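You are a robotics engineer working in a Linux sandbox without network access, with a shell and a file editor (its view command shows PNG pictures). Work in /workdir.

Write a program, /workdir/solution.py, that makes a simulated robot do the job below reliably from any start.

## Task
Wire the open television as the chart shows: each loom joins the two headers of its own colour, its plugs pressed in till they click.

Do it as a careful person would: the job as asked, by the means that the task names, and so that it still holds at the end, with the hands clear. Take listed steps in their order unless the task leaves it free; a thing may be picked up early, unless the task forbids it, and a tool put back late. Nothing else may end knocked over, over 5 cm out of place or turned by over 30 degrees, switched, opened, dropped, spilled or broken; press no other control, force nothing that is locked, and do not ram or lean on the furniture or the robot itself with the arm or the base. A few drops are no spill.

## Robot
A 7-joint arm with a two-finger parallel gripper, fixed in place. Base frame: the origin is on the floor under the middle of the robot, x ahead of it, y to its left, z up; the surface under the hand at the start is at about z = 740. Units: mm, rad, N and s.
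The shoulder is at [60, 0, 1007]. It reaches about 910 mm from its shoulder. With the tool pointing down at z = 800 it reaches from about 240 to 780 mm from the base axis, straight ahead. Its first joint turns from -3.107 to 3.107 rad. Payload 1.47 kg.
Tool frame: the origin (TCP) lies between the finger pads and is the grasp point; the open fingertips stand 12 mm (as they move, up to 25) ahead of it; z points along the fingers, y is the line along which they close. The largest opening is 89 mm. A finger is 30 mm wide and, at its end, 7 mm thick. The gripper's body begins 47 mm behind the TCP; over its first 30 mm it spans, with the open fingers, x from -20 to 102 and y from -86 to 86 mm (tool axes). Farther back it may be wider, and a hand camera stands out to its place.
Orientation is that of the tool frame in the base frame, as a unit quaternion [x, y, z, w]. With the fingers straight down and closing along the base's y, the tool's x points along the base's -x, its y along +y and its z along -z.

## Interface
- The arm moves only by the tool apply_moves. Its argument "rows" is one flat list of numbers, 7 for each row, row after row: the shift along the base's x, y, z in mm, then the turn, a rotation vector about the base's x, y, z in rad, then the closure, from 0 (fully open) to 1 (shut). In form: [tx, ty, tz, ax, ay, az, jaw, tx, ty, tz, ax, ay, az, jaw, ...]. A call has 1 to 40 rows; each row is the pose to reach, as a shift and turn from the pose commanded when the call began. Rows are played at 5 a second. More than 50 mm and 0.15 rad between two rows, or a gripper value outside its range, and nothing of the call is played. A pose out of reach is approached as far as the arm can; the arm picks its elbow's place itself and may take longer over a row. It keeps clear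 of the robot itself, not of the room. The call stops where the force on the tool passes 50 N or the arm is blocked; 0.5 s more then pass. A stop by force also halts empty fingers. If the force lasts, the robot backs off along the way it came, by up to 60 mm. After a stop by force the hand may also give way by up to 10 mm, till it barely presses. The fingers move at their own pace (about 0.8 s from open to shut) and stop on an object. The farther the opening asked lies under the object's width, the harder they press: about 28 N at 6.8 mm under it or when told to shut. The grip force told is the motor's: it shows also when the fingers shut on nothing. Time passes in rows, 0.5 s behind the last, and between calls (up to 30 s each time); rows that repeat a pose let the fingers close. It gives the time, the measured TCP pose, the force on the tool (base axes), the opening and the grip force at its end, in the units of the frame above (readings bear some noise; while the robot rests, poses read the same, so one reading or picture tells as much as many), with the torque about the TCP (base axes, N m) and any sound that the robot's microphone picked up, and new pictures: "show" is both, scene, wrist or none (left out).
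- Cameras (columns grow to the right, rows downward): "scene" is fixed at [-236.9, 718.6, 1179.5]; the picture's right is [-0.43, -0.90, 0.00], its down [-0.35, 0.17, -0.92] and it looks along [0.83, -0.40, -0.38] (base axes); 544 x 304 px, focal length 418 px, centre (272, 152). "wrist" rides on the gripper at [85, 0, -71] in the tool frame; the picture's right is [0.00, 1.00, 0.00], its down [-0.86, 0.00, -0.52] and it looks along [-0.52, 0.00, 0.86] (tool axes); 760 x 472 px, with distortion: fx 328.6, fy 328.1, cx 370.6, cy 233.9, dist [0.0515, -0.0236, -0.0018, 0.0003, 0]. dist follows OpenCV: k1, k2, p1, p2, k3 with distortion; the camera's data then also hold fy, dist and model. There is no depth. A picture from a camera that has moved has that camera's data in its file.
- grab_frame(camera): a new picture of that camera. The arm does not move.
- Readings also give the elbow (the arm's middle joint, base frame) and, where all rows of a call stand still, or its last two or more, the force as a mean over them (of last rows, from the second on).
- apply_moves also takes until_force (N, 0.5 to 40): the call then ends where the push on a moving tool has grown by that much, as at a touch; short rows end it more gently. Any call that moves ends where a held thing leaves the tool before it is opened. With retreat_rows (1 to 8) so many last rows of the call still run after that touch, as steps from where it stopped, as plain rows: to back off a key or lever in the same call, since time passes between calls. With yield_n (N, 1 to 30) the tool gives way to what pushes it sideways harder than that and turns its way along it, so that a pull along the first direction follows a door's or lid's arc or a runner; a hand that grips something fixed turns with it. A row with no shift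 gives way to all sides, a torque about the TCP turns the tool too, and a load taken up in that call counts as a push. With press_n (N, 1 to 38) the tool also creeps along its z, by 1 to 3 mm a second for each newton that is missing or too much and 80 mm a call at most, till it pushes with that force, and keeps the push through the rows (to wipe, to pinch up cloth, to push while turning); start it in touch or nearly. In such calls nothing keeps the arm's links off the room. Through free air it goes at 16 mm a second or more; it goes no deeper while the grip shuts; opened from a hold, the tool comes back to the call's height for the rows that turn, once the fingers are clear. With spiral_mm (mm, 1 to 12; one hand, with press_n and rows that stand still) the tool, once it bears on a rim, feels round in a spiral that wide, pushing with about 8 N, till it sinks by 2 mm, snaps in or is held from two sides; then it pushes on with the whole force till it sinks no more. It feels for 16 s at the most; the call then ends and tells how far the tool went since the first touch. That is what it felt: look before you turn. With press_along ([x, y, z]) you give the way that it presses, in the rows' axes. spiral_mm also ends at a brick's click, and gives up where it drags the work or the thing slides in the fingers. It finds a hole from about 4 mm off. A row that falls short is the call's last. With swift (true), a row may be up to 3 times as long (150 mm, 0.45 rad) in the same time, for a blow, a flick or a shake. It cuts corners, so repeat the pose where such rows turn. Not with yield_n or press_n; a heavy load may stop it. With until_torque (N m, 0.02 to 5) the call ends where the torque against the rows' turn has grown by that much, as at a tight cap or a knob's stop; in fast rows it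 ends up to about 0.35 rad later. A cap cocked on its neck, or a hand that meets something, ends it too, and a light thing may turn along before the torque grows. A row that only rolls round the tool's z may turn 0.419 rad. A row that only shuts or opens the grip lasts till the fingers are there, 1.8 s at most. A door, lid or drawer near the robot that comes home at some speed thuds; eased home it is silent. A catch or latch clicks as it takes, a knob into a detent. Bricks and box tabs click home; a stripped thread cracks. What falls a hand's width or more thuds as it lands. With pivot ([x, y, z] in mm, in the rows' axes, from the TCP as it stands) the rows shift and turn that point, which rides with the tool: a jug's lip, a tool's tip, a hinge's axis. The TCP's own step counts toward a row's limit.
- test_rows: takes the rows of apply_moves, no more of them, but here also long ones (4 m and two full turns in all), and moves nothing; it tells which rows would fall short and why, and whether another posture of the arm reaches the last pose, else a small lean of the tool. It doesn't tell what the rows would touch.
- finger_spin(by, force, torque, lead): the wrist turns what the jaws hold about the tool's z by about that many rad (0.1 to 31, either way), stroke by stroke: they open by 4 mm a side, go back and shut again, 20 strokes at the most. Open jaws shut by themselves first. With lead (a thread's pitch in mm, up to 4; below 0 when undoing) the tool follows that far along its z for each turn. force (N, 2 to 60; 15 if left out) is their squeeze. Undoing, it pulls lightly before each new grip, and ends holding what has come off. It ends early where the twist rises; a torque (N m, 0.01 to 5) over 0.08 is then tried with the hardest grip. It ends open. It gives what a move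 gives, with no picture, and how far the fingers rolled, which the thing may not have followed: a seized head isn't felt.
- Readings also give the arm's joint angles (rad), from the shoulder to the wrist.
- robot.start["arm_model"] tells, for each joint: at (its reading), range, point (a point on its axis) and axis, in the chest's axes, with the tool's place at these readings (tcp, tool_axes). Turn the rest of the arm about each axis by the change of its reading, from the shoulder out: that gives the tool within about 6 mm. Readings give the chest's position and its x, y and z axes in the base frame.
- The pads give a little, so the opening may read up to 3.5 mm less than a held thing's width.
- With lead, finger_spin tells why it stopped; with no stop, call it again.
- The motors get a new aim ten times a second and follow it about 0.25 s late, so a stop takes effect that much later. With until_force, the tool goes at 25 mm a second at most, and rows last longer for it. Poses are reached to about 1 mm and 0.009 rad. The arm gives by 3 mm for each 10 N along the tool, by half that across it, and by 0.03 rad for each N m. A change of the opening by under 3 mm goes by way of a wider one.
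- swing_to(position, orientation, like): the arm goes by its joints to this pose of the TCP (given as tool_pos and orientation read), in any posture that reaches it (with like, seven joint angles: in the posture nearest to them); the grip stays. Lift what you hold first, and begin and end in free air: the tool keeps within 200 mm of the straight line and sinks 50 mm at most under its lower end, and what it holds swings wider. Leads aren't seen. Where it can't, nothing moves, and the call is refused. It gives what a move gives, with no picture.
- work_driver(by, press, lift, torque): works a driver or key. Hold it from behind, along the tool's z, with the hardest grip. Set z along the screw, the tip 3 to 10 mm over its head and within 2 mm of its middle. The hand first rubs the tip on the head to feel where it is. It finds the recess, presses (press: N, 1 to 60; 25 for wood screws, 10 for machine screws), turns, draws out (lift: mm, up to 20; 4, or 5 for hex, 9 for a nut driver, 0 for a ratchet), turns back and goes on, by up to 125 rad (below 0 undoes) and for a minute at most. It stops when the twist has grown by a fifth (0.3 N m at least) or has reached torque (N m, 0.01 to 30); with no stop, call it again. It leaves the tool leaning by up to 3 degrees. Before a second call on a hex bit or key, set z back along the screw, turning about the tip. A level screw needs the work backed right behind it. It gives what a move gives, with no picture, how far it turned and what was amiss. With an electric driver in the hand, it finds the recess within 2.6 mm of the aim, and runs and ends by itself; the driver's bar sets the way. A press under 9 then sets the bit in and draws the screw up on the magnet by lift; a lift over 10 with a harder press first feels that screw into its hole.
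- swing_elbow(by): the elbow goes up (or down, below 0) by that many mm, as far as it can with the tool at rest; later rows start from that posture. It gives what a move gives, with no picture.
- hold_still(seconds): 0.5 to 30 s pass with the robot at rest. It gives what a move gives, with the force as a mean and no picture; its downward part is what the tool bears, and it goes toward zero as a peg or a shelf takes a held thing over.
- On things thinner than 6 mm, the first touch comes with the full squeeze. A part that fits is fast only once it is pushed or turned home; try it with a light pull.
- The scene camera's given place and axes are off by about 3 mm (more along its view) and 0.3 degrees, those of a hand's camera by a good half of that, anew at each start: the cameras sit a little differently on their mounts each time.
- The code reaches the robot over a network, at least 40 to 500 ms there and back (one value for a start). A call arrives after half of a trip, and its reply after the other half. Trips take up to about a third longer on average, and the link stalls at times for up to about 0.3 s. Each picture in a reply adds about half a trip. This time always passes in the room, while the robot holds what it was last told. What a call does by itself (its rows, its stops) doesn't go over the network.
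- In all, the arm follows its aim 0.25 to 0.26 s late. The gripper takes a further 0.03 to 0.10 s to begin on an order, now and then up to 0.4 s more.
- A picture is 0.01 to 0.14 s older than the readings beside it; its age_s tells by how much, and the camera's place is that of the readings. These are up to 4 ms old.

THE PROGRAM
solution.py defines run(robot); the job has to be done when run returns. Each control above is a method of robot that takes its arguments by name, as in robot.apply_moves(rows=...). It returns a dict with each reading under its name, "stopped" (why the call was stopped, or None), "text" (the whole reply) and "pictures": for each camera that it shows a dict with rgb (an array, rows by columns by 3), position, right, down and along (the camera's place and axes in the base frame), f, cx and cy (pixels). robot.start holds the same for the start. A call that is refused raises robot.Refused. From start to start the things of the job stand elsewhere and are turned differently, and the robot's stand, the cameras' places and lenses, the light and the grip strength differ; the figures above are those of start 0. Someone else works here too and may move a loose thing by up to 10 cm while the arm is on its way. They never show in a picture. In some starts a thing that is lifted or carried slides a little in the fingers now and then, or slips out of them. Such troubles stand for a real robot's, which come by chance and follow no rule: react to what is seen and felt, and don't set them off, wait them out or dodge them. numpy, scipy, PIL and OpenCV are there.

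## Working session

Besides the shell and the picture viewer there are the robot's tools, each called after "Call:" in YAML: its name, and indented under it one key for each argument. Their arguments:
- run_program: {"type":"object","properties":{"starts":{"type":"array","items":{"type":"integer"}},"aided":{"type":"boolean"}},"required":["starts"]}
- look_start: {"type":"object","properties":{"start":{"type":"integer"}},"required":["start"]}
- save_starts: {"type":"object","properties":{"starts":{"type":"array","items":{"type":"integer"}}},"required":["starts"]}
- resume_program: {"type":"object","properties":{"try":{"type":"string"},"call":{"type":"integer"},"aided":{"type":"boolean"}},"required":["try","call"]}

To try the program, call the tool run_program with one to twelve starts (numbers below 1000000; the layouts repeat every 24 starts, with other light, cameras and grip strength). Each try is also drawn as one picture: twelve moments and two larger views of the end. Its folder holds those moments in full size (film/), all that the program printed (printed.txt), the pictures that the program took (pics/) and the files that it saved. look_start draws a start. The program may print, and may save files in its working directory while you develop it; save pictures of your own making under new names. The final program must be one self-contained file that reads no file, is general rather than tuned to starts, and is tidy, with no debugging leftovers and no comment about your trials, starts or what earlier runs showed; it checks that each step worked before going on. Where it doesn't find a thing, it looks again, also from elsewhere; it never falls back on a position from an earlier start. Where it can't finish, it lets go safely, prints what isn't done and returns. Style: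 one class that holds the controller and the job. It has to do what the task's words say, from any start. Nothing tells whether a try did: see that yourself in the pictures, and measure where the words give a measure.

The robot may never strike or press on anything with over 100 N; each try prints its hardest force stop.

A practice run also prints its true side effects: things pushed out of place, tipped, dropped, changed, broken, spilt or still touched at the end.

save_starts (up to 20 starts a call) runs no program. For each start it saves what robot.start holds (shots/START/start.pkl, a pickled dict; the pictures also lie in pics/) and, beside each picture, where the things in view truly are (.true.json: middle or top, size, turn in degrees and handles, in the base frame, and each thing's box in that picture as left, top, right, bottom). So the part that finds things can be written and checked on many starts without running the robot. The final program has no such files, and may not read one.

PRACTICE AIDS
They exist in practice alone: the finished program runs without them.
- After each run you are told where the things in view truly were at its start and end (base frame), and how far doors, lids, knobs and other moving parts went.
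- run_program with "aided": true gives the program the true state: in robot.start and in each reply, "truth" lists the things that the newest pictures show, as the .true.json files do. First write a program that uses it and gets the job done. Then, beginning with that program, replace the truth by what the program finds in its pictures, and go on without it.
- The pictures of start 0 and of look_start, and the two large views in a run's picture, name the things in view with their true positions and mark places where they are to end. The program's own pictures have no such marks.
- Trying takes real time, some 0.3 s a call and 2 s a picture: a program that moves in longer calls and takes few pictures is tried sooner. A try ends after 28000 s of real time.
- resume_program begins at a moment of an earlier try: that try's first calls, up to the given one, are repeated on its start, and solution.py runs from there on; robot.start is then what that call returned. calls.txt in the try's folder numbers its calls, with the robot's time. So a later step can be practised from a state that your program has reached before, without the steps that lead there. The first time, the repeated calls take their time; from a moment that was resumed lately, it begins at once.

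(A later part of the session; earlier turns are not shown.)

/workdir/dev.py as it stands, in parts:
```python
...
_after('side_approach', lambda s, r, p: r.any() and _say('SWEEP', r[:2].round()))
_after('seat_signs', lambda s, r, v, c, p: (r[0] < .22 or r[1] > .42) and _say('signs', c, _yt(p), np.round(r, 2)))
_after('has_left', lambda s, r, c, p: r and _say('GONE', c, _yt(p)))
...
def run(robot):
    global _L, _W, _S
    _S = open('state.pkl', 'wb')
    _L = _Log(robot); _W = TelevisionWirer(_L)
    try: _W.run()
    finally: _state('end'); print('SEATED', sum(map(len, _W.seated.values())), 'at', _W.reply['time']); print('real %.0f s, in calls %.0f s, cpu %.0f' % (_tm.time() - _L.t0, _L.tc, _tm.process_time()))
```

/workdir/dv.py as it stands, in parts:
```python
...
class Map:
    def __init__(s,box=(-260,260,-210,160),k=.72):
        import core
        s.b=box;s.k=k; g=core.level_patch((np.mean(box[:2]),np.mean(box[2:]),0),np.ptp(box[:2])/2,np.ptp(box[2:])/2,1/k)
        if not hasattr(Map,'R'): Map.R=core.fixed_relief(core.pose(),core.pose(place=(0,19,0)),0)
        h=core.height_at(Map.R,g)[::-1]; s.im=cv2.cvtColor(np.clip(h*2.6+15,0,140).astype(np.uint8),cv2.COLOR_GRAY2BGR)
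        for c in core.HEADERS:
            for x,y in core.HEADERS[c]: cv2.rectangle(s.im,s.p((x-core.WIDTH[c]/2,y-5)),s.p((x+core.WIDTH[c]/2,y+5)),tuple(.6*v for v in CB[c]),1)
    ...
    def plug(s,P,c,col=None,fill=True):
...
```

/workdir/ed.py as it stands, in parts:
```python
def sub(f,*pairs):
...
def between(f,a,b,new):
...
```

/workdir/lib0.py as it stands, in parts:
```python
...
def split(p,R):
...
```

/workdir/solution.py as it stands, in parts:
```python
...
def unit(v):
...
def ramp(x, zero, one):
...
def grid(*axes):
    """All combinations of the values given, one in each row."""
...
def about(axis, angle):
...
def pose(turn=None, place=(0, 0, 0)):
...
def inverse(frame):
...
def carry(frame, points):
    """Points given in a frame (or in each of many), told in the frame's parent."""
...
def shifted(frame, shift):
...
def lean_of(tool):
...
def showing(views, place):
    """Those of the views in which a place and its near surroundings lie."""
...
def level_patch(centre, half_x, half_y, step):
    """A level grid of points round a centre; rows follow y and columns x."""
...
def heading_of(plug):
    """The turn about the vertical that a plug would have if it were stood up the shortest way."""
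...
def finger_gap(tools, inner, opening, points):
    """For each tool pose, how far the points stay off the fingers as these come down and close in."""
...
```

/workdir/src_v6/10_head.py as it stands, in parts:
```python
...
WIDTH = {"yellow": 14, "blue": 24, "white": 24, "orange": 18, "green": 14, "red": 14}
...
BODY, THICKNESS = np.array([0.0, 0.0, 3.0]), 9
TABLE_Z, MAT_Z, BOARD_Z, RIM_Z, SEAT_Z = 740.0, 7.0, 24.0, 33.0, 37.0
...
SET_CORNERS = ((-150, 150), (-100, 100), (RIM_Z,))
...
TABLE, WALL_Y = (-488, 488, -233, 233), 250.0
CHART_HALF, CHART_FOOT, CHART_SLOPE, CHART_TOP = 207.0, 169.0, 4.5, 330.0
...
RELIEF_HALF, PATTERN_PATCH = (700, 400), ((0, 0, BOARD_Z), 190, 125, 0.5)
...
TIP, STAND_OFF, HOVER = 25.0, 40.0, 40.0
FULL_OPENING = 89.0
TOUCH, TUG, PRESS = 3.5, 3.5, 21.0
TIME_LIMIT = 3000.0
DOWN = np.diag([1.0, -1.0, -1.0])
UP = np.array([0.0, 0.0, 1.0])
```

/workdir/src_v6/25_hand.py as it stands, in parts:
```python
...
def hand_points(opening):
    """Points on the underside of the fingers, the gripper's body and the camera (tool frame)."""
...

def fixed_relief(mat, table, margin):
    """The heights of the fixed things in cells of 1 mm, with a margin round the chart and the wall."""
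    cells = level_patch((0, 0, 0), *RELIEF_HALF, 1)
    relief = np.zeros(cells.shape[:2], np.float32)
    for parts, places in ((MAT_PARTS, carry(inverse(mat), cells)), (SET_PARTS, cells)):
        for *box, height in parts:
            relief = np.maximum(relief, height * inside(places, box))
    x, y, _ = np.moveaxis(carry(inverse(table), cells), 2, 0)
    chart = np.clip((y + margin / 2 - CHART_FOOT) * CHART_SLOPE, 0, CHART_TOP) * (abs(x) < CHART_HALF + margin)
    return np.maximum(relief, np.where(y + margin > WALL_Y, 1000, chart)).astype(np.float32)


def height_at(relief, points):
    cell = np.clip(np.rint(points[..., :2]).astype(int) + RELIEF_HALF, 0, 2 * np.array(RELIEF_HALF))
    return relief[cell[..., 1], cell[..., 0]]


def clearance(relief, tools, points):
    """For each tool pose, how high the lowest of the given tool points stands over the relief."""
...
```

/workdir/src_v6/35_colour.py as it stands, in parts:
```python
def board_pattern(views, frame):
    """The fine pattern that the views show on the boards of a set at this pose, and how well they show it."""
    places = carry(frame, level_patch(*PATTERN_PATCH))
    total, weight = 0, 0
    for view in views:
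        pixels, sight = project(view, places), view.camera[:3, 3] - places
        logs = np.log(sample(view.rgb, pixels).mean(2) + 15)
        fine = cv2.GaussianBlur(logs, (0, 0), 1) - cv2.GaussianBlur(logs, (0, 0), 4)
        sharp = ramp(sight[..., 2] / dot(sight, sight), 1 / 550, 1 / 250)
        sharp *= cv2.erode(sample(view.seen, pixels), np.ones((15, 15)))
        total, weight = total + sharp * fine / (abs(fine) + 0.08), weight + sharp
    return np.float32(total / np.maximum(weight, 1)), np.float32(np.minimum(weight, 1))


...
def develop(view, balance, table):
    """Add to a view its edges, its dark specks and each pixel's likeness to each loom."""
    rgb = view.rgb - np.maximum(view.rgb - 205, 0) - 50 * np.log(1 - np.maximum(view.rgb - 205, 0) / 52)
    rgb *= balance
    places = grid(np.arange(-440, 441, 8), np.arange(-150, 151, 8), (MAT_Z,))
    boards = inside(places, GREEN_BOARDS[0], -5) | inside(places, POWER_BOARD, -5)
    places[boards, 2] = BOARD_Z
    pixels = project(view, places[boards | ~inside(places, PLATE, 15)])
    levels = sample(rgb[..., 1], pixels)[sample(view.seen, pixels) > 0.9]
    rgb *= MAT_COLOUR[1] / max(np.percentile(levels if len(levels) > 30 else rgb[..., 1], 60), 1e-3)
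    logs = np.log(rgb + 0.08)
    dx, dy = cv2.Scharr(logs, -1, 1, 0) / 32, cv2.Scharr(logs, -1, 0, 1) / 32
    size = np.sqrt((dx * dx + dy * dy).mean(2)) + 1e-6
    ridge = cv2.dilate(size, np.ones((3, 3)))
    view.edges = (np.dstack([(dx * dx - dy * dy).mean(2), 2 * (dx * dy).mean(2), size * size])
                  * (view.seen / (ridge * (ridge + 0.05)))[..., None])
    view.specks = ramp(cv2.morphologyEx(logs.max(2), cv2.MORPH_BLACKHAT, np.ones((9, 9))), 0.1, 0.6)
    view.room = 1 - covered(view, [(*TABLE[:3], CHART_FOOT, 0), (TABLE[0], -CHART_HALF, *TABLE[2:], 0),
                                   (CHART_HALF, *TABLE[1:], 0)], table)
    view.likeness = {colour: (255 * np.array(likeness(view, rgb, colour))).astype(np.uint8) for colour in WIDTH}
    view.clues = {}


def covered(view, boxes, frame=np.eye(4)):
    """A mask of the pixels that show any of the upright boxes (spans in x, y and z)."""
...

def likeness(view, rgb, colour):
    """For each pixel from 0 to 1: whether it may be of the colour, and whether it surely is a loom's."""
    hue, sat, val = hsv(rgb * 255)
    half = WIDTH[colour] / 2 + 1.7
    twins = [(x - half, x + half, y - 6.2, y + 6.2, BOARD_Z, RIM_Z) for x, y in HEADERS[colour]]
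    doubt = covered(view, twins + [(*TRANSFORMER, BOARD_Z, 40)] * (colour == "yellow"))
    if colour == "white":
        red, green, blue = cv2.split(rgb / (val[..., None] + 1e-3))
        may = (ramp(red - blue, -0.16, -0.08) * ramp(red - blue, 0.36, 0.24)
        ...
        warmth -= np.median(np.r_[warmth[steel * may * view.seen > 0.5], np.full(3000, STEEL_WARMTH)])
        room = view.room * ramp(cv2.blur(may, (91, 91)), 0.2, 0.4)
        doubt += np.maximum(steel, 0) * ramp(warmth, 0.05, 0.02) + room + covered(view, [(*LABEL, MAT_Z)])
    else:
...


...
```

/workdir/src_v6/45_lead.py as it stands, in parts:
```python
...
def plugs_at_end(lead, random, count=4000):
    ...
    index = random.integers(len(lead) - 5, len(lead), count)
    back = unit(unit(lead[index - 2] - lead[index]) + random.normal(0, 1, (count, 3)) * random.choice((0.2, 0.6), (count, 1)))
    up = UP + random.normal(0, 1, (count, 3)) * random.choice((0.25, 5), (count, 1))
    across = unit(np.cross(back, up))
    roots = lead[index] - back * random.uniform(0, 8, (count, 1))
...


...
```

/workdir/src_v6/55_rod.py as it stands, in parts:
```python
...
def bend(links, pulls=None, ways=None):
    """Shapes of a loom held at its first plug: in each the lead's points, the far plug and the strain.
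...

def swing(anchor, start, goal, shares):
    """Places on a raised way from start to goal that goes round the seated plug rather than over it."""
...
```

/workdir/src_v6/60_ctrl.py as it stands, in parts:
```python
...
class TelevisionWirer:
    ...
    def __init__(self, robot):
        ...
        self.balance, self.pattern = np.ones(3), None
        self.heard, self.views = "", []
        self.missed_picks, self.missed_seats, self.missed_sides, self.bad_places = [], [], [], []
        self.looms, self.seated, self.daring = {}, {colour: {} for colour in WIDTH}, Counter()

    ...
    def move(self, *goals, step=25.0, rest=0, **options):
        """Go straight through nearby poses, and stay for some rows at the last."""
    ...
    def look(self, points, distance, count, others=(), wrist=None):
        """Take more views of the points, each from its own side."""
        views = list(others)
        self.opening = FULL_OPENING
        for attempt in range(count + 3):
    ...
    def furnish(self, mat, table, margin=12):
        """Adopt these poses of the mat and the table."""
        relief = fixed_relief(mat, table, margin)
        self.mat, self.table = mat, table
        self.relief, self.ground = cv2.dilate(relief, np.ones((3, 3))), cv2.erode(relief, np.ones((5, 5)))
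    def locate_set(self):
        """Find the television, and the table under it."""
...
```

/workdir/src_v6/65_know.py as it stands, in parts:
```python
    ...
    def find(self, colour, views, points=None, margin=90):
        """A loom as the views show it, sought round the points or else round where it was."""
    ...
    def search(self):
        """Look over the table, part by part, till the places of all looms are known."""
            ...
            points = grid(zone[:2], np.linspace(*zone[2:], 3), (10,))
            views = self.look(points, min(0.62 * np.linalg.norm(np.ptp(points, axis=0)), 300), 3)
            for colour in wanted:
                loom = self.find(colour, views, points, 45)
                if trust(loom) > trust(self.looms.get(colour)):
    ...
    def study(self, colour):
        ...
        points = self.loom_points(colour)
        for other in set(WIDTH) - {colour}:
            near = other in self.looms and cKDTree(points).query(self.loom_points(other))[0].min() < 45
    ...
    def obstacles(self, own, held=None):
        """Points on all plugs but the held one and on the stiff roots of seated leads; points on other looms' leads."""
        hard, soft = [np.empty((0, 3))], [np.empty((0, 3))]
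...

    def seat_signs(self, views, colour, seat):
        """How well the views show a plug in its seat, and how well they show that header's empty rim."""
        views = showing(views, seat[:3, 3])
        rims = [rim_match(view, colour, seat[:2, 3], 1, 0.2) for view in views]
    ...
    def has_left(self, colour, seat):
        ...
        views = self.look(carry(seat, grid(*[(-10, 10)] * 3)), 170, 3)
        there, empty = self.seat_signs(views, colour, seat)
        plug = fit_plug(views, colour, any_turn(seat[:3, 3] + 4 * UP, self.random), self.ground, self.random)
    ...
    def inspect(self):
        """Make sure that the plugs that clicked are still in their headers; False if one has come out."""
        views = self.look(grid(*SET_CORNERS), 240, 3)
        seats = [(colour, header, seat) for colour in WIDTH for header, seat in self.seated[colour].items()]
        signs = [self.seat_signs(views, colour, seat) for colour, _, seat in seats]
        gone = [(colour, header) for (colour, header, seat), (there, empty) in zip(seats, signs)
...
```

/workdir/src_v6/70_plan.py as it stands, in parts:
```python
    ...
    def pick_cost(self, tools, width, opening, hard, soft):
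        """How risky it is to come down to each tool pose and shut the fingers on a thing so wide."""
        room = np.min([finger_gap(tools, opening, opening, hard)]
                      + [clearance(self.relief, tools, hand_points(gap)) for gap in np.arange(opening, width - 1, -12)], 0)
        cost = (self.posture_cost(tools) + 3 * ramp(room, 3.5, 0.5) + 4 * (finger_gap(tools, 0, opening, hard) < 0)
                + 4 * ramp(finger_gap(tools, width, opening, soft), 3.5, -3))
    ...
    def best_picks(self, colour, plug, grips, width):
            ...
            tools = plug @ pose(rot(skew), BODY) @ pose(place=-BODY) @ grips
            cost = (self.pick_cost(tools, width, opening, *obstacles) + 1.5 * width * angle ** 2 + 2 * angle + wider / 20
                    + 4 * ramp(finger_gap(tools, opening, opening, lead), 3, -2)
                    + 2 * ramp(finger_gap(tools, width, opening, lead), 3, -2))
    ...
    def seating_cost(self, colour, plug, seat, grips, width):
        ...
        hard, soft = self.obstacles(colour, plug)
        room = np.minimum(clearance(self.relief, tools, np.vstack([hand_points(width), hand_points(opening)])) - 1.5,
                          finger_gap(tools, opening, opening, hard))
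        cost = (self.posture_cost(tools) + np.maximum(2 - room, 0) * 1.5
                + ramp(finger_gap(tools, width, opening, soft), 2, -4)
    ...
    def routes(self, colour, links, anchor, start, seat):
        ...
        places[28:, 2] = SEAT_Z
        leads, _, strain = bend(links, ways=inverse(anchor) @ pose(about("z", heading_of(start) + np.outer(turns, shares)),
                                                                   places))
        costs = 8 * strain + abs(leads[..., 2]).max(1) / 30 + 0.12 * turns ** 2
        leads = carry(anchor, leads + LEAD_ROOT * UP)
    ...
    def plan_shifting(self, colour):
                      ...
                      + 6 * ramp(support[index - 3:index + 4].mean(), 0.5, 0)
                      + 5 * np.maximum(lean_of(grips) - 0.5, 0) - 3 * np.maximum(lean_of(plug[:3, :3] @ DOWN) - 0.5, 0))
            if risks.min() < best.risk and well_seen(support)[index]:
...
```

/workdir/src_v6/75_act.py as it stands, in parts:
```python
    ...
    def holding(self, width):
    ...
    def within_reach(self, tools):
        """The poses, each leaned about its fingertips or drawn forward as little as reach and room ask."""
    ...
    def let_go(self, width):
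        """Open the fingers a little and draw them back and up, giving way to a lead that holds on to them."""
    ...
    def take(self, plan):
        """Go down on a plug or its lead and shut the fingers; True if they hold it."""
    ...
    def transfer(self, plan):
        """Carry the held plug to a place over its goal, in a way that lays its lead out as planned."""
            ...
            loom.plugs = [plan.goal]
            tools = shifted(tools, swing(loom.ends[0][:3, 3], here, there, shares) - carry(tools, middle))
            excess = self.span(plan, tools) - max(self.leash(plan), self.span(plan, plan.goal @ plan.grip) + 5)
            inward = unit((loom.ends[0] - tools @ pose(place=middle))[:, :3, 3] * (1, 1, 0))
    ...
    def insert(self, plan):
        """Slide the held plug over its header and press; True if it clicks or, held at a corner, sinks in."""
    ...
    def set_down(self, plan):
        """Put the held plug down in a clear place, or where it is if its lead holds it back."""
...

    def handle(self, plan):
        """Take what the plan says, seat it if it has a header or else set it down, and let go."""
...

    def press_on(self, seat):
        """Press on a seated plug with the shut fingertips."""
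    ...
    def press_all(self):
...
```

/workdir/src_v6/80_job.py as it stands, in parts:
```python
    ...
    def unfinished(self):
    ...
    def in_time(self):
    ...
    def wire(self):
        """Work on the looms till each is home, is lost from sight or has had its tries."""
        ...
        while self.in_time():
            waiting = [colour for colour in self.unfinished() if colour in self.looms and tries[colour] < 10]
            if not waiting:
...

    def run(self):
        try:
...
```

```bash
cd /workdir && cat > /tmp/e.py <<'E'
from ed import *
between('src/55_rod.py','def swing',None,'''def swing(anchor, start, goal, shares, over=False):
    """Places on a raised way from start to goal that goes round the seated plug, or else high over it."""
    first, last = 0.9 * complex(*(start - anchor)[:2]), complex(*(goal - anchor)[:2])
    arc = first * (last / first) ** shares
    way = first + shares * (last - first) if over else arc
    lift = 0.85 * np.sqrt(np.maximum(abs(arc) ** 2 - abs(way) ** 2, 0))
    return np.column_stack([anchor[0] + way.real, np.minimum(anchor[1] + way.imag, max(start[1], 115)),
                            SEAT_Z + np.maximum(HOVER + 20 * np.sin(np.pi * shares), lift)])


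''')
sub('src/25_hand.py',('''def fixed_relief(mat, table, margin):
    """The heights of the fixed things in cells of 1 mm, with a margin round the chart and the wall."""
    cells = level_patch((0, 0, 0), *RELIEF_HALF, 1)
''','''def fixed_heights(cells, mat, table, margin):
    """The heights of the fixed things at a grid of places, with a margin round the chart and the wall."""
'''),("def height_at(relief, points):\n",'def height_at(relief, points):\n    """What a map of heights, in cells of 1 mm, tells under each point."""\n'))
sub('dv.py',("core.fixed_relief(core.pose(),","core.fixed_heights(core.level_patch((0,0,0),700,400,1),core.pose(),"))
sub('src/35_colour.py',("""    view.edges = (np.dstack([(dx * dx - dy * dy).mean(2), 2 * (dx * dy).mean(2), size * size])
                  * (view.seen / (ridge * (ridge + 0.05)))[..., None])
""","""    view.edges = (np.dstack([(dx * dx - dy * dy).mean(2), 2 * (dx * dy).mean(2), size * size])
                  * (view.seen / (ridge * (ridge + 0.05)))[..., None]).astype(np.float16)
"""),("""    view.room = 1 - covered(view, [(*TABLE[:3], CHART_FOOT, 0), (TABLE[0], -CHART_HALF, *TABLE[2:], 0),
                                   (CHART_HALF, *TABLE[1:], 0)], table)
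    view.likeness = {colour: (255 * np.array(likeness(view, rgb, colour))).astype(np.uint8) for colour in WIDTH}
""","""    view.likeness = {colour: (255 * np.array(likeness(view, rgb, colour, table))).astype(np.uint8) for colour in WIDTH}
"""),("def likeness(view, rgb, colour):","def likeness(view, rgb, colour, table):"),
("""        room = view.room * ramp(cv2.blur(may, (91, 91)), 0.2, 0.4)
""","""        room = 1 - covered(view, [(*TABLE[:3], CHART_FOOT, 0), (TABLE[0], -CHART_HALF, *TABLE[2:], 0),
                                  (CHART_HALF, *TABLE[1:], 0)], table)
        room *= ramp(cv2.blur(may, (91, 91)), 0.2, 0.4)
"""))
sub('src/45_lead.py',("""    total, weight = 0, 0
    for view in views:
        sight = points""","""    total, weight = np.zeros(len(points)), 0
    for view in views:
        sight = points"""),
("""    back = unit(unit(lead[index - 2] - lead[index]) + random.normal(0, 1, (count, 3)) * random.choice((0.2, 0.6), (count, 1)))
""","""    back = unit(unit(lead[index - 2] - lead[index])
                + random.normal(0, 1, (count, 3)) * random.choice((0.2, 0.6), (count, 1)))
"""))
sub('src/60_ctrl.py',("""        relief = fixed_relief(mat, table, margin)
""","""        strips = np.array_split(level_patch((0, 0, 0), *RELIEF_HALF, 1), 10)
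        relief = np.vstack([fixed_heights(strip, mat, table, margin) for strip in strips])
"""),("        views = list(others)\n","        views = self.views = list(others)\n"),
("""        self.heard, self.views = "", []
""","""        self.heard, self.views, self.snags = "", [], 0
"""))
sub('src/65_know.py',("for other in set(WIDTH) - {colour}:","for other in sorted(set(WIDTH) - {colour}):"),
("""            views = self.look(points, min(0.62 * np.linalg.norm(np.ptp(points, axis=0)), 300), 3)
""","""            self.look(points, min(0.62 * np.linalg.norm(np.ptp(points, axis=0)), 300), 3)
"""),("loom = self.find(colour, views, points, 45)","loom = self.find(colour, self.views, points, 45)"),
('''"""Points on all plugs but the held one and on the stiff roots of seated leads; points on other looms' leads."""''','''"""Hard points (all plugs but the held one, and the roots of seated leads) and soft ones (other leads)."""'''),
("""    def seat_signs(self, views, colour, seat):
        \"\"\"How well the views show a plug in its seat, and how well they show that header's empty rim.\"\"\"
        views = showing(views, seat[:3, 3])""","""    def seat_signs(self, colour, seat):
        \"\"\"How well the last views show a plug in its seat, and how well they show that header's empty rim.\"\"\"
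        views = showing(self.views, seat[:3, 3])"""),
("there, empty = self.seat_signs(views, colour, seat)","there, empty = self.seat_signs(colour, seat)"),
("        views = self.look(grid(*SET_CORNERS), 240, 3)\n","        self.look(grid(*SET_CORNERS), 240, 3)\n"),
("[self.seat_signs(views, colour, seat) for","[self.seat_signs(colour, seat) for"))
sub('dev.py',("lambda s, r, v, c, p: (r[0]","lambda s, r, c, p: (r[0]"),("_tm.process_time()))","_tm.process_time()), 'MB', __import__('resource').getrusage(0).ru_maxrss >> 10)"))
sub('src/75_act.py',("""            tools = shifted(tools, swing(loom.ends[0][:3, 3], here, there, shares) - carry(tools, middle))
""","""            places = swing(loom.ends[0][:3, 3], here, there, shares, over=self.snags % 2 == 1)
            tools = shifted(tools, places - carry(tools, middle))
"""))
between('src/75_act.py','    def handle','    def press_on','''    def bring_home(self, plan):
        """Carry the held plug to its header and insert it; True if it went in."""
        if not self.transfer(plan):
            self.snags += 1
            self.missed_picks.append(plan.pick)
        elif self.insert(plan):
            return True
        self.missed_seats.append(plan.goal)
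        return False

    def handle(self, plan):
        """Take what the plan says, seat it if it has a header or else set it down, and let go."""
        snaps, held = self.heard.count("snap"), self.take(plan)
        inserted = held and plan.header is not None and self.bring_home(plan)
        if not held:
            self.missed_picks.append(plan.pick)
        elif not inserted and self.holding(plan.width):
            self.set_down(plan)
        self.let_go(plan.width)
        if inserted and plan.width == THICKNESS:
            self.press_on(plan.goal)
        if inserted and self.heard.count("snap") > snaps:
            self.seated[plan.colour][plan.header] = plan.goal
            self.looms[plan.colour].plugs = self.looms[plan.colour].plugs[1:]
            self.missed_picks, self.missed_sides, self.bad_places, self.snags = [], [], [], 0

''')
sub('src/75_act.py',("""            self.snags += 1
            self.missed_picks.append(plan.pick)
""","""            self.snags += 1
            if self.snags > 1 or not self.seated[plan.colour]:
                self.missed_picks.append(plan.pick)
"""))
between('src/80_job.py','    def run(self):',None,'''    def complete(self):
        """Wire what is left, press all plugs once more and check them; True if all are home."""
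        try:
            self.search()
            self.wire()
            self.inspect()
            self.press_all()
            return self.inspect() and not self.unfinished()
        except self.robot.Refused as refusal:
            print("A move was refused:", refusal)
            self.let_go(self.reply["opening"])
            return False

    def run(self):
        if self.locate_set():
            for _ in range(ROUNDS):
                if self.complete() or not self.in_time():
                    break
            self.move(*self.within_reach(shifted(self.tool, 40 * UP)[None]))
        else:
            print("The television was not found.")
        for colour in self.unfinished():
            print(f"Not done: {2 - len(self.seated[colour])} of the {colour} loom's plugs not seated.")

''')
sub('src/80_job.py',("tries[colour] < 10","tries[colour] < TRIES"))
sub('src/10_head.py',("TIME_LIMIT = 3000.0\n","ROUNDS, TRIES, TIME_LIMIT = 5, 10, 4000.0  # passes over the job, tries for a loom in each, seconds in all\n"),
("TOUCH, TUG, PRESS = 3.5, 3.5, 21.0","TOUCH, TUG, PRESS = 3.5, 3.5, 21.0  # forces in N"))
sub('src/70_plan.py',("""        room = np.min([finger_gap(tools, opening, opening, hard)]
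                      + [clearance(self.relief, tools, hand_points(gap)) for gap in np.arange(opening, width - 1, -12)], 0)
""","""        hand = np.vstack([hand_points(gap) for gap in np.arange(opening, width - 1, -12)])
        room = np.minimum(finger_gap(tools, opening, opening, hard), clearance(self.relief, tools, hand))
"""),("""            cost = (self.pick_cost(tools, width, opening, *obstacles) + 1.5 * width * angle ** 2 + 2 * angle + wider / 20
                    + 4 * ramp""","""            cost = (self.pick_cost(tools, width, opening, *obstacles) + 1.5 * width * angle ** 2 + 2 * angle
                    + wider / 20 + 4 * ramp"""),
("""        room = np.minimum(clearance(self.relief, tools, np.vstack([hand_points(width), hand_points(opening)])) - 1.5,
                          finger_gap(tools, opening, opening, hard))
""","""        hand = np.vstack([hand_points(width), hand_points(opening)])
        room = np.minimum(clearance(self.relief, tools, hand) - 1.5, finger_gap(tools, opening, opening, hard))
"""),("""        leads, _, strain = bend(links, ways=inverse(anchor) @ pose(about("z", heading_of(start) + np.outer(turns, shares)),
                                                                   places))
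""","""        ways = pose(about("z", heading_of(start) + np.outer(turns, shares)), places)
        leads, _, strain = bend(links, ways=inverse(anchor) @ ways)
"""),("""                      + 5 * np.maximum(lean_of(grips) - 0.5, 0) - 3 * np.maximum(lean_of(plug[:3, :3] @ DOWN) - 0.5, 0))""",
"""                      + 5 * np.maximum(lean_of(grips) - 0.5, 0) - 3 * max(lean_of(plug[:3, :3] @ DOWN) - 0.5, 0))"""))
E
./py /tmp/e.py; ./build.sh; awk 'length>120{print FILENAME":"FNR": "length}' src/*.py; cat > lint.py <<'E'
import ast,re,collections
s=open('solution.py').read(); t=ast.parse(s)
c=collections.Counter(re.findall(r'\w+',s))
for n in ast.walk(t):
    if isinstance(n,(ast.FunctionDef,ast.ClassDef)):
        if c[n.name]<2: print('unused',n.name)
    if isinstance(n,ast.FunctionDef):
        st={x.id for x in ast.walk(n) if isinstance(x,ast.Name) and isinstance(x.ctx,ast.Store)}|{a.arg for a in n.args.args}
        ld={x.id for x in ast.walk(n) if isinstance(x,ast.Name) and isinstance(x.ctx,ast.Load)}
        if st-ld-{'_'}: print(n.name,'unused',st-ld-{'_'})
ld={x.id for x in ast.walk(t) if isinstance(x,ast.Name) and isinstance(x.ctx,ast.Load)}
for n in t.body:
    if isinstance(n,ast.Assign): print(*[x.id+' unused\n' for x in ast.walk(n.targets[0]) if isinstance(x,ast.Name) and x.id not in ld],end='')
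    if isinstance(n,(ast.Import,ast.ImportFrom)): print(*[a.name+' unused\n' for a in n.names if (a.asname or a.name) not in ld],end='')
import builtins
df={x.id for x in ast.walk(t) if isinstance(x,ast.Name) and isinstance(x.ctx,ast.Store)}|{x.arg for x in ast.walk(t) if isinstance(x,ast.arg)}|{x.name for x in ast.walk(t) if isinstance(x,(ast.FunctionDef,ast.ClassDef))}|{x.asname or x.name for x in ast.walk(t) if isinstance(x,ast.alias)}|set(dir(builtins))
print('undefined',ld-df)
L=s.split('\n')
for i,l in enumerate(L):
    if re.match(r'(def|class) ',l) and (L[i-1] or (L[i-2] and not L[i-2].startswith('#'))): print('blank lines',i+1)
    if l.startswith('# ---') and (L[i-1] or L[i-2]): print('blank before section',i+1)
E
python lint.py; ./build.sh dev; ./py rp.py 022_start108
```

```text
1695 solution.py
src/70_plan.py:205: 123
unused __init__
blend unused {'self'}
paced unused {'self'}
look unused {'attempt'}
undefined {'refusal'}
1762 solution.py
base 90
peak 167 before 1 ['locate_set', 'look', 'travel']
peak 192 before 4 ['locate_set', 'look', 'travel']
peak 222 before 6 ['locate_set', 'look', 'travel']
peak 287 before 7 ['complete', 'search', 'look']
DIFF at 19 ['take', 'move', 'play', 'f', 'put'] (28,) (28,) 0.3409301500124684
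DIFF at 31 ['look', 'travel', 'play', 'f', 'put'] (42,) (42,) 22.814172876262887
DIFF at 32 ['look', 'travel', 'play', 'f', 'put'] (49,) (49,) 14.515678826990893
DIFF at 33 ['look', 'travel', 'play', 'f', 'put'] (84,) (98,) 
33 calls; rss [195. 262. 262. 262.] cpu 32.967010001
```

```bash
cd /workdir && ls && wc -l src/* && sed -n 195,215p src/70_plan.py && grep -n "attempt" src/60_ctrl.py
```

```text
at.py
ba.py
ba0.pkl
build.sh
calls.py
core.py
core16.py
dev.py
dv.py
ed.py
exp1.py
fa.sh
gr.py
land.py
lib0.py
lint.py
lk.py
mont.py
pics
pr.sh
pv.py
py
pz.py
rg.py
rg2.py
rp.py
runs
shots
sl.sh
solution.py
sq.py
src
src_v1
src_v2
src_v3
src_v4
src_v5
src_v6
st.py
start0
sv.py
t1.py
tv.py
v
vt.py
   77 src/10_head.py
  109 src/20_geom.py
   43 src/25_hand.py
  125 src/30_pic.py
  118 src/35_colour.py
  121 src/40_plug.py
  115 src/45_lead.py
   64 src/50_grip.py
   66 src/55_rod.py
  264 src/60_ctrl.py
  108 src/65_know.py
  208 src/70_plan.py
  187 src/75_act.py
   87 src/80_job.py
    3 src/99_run.py
 1695 total
        hard, soft = self.obstacles(colour, plan.plug)
        nose = grid(np.linspace(-0.5, 0.5, 7) * (plan.width - 2), (-3, 3), (-10,))

        def cost(offset):
            plugs = shifted(seat, np.outer(np.linspace(1, 0, 9), offset))
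            gaps = plug_gap(colour, plugs[:, None, :2, 3], soft).min(1, initial=99)
            room = min(clearance(self.relief, plugs, nose).min(),
                       plug_gap(colour, plugs[:-1, None, :2, 3], hard).min(initial=99) - 1,
                       finger_gap(plugs @ plan.grip, plan.width, plan.width, hard).min())
            length = np.linalg.norm(offset)
            return (6 * ramp(gaps[0], 3.5 + length / 6, 0.5) + length * (1 + 3 * (gaps < 2).mean()) / 40 + 9 * (room < 0.5)
                    + sum(ramp(np.linalg.norm(unit(offset) - unit(side)), 1.2, 0) for side in self.missed_sides))

        return min(rings((12, 18, 24, 32), 16), key=cost)
175:        for attempt in range(count + 3):
```

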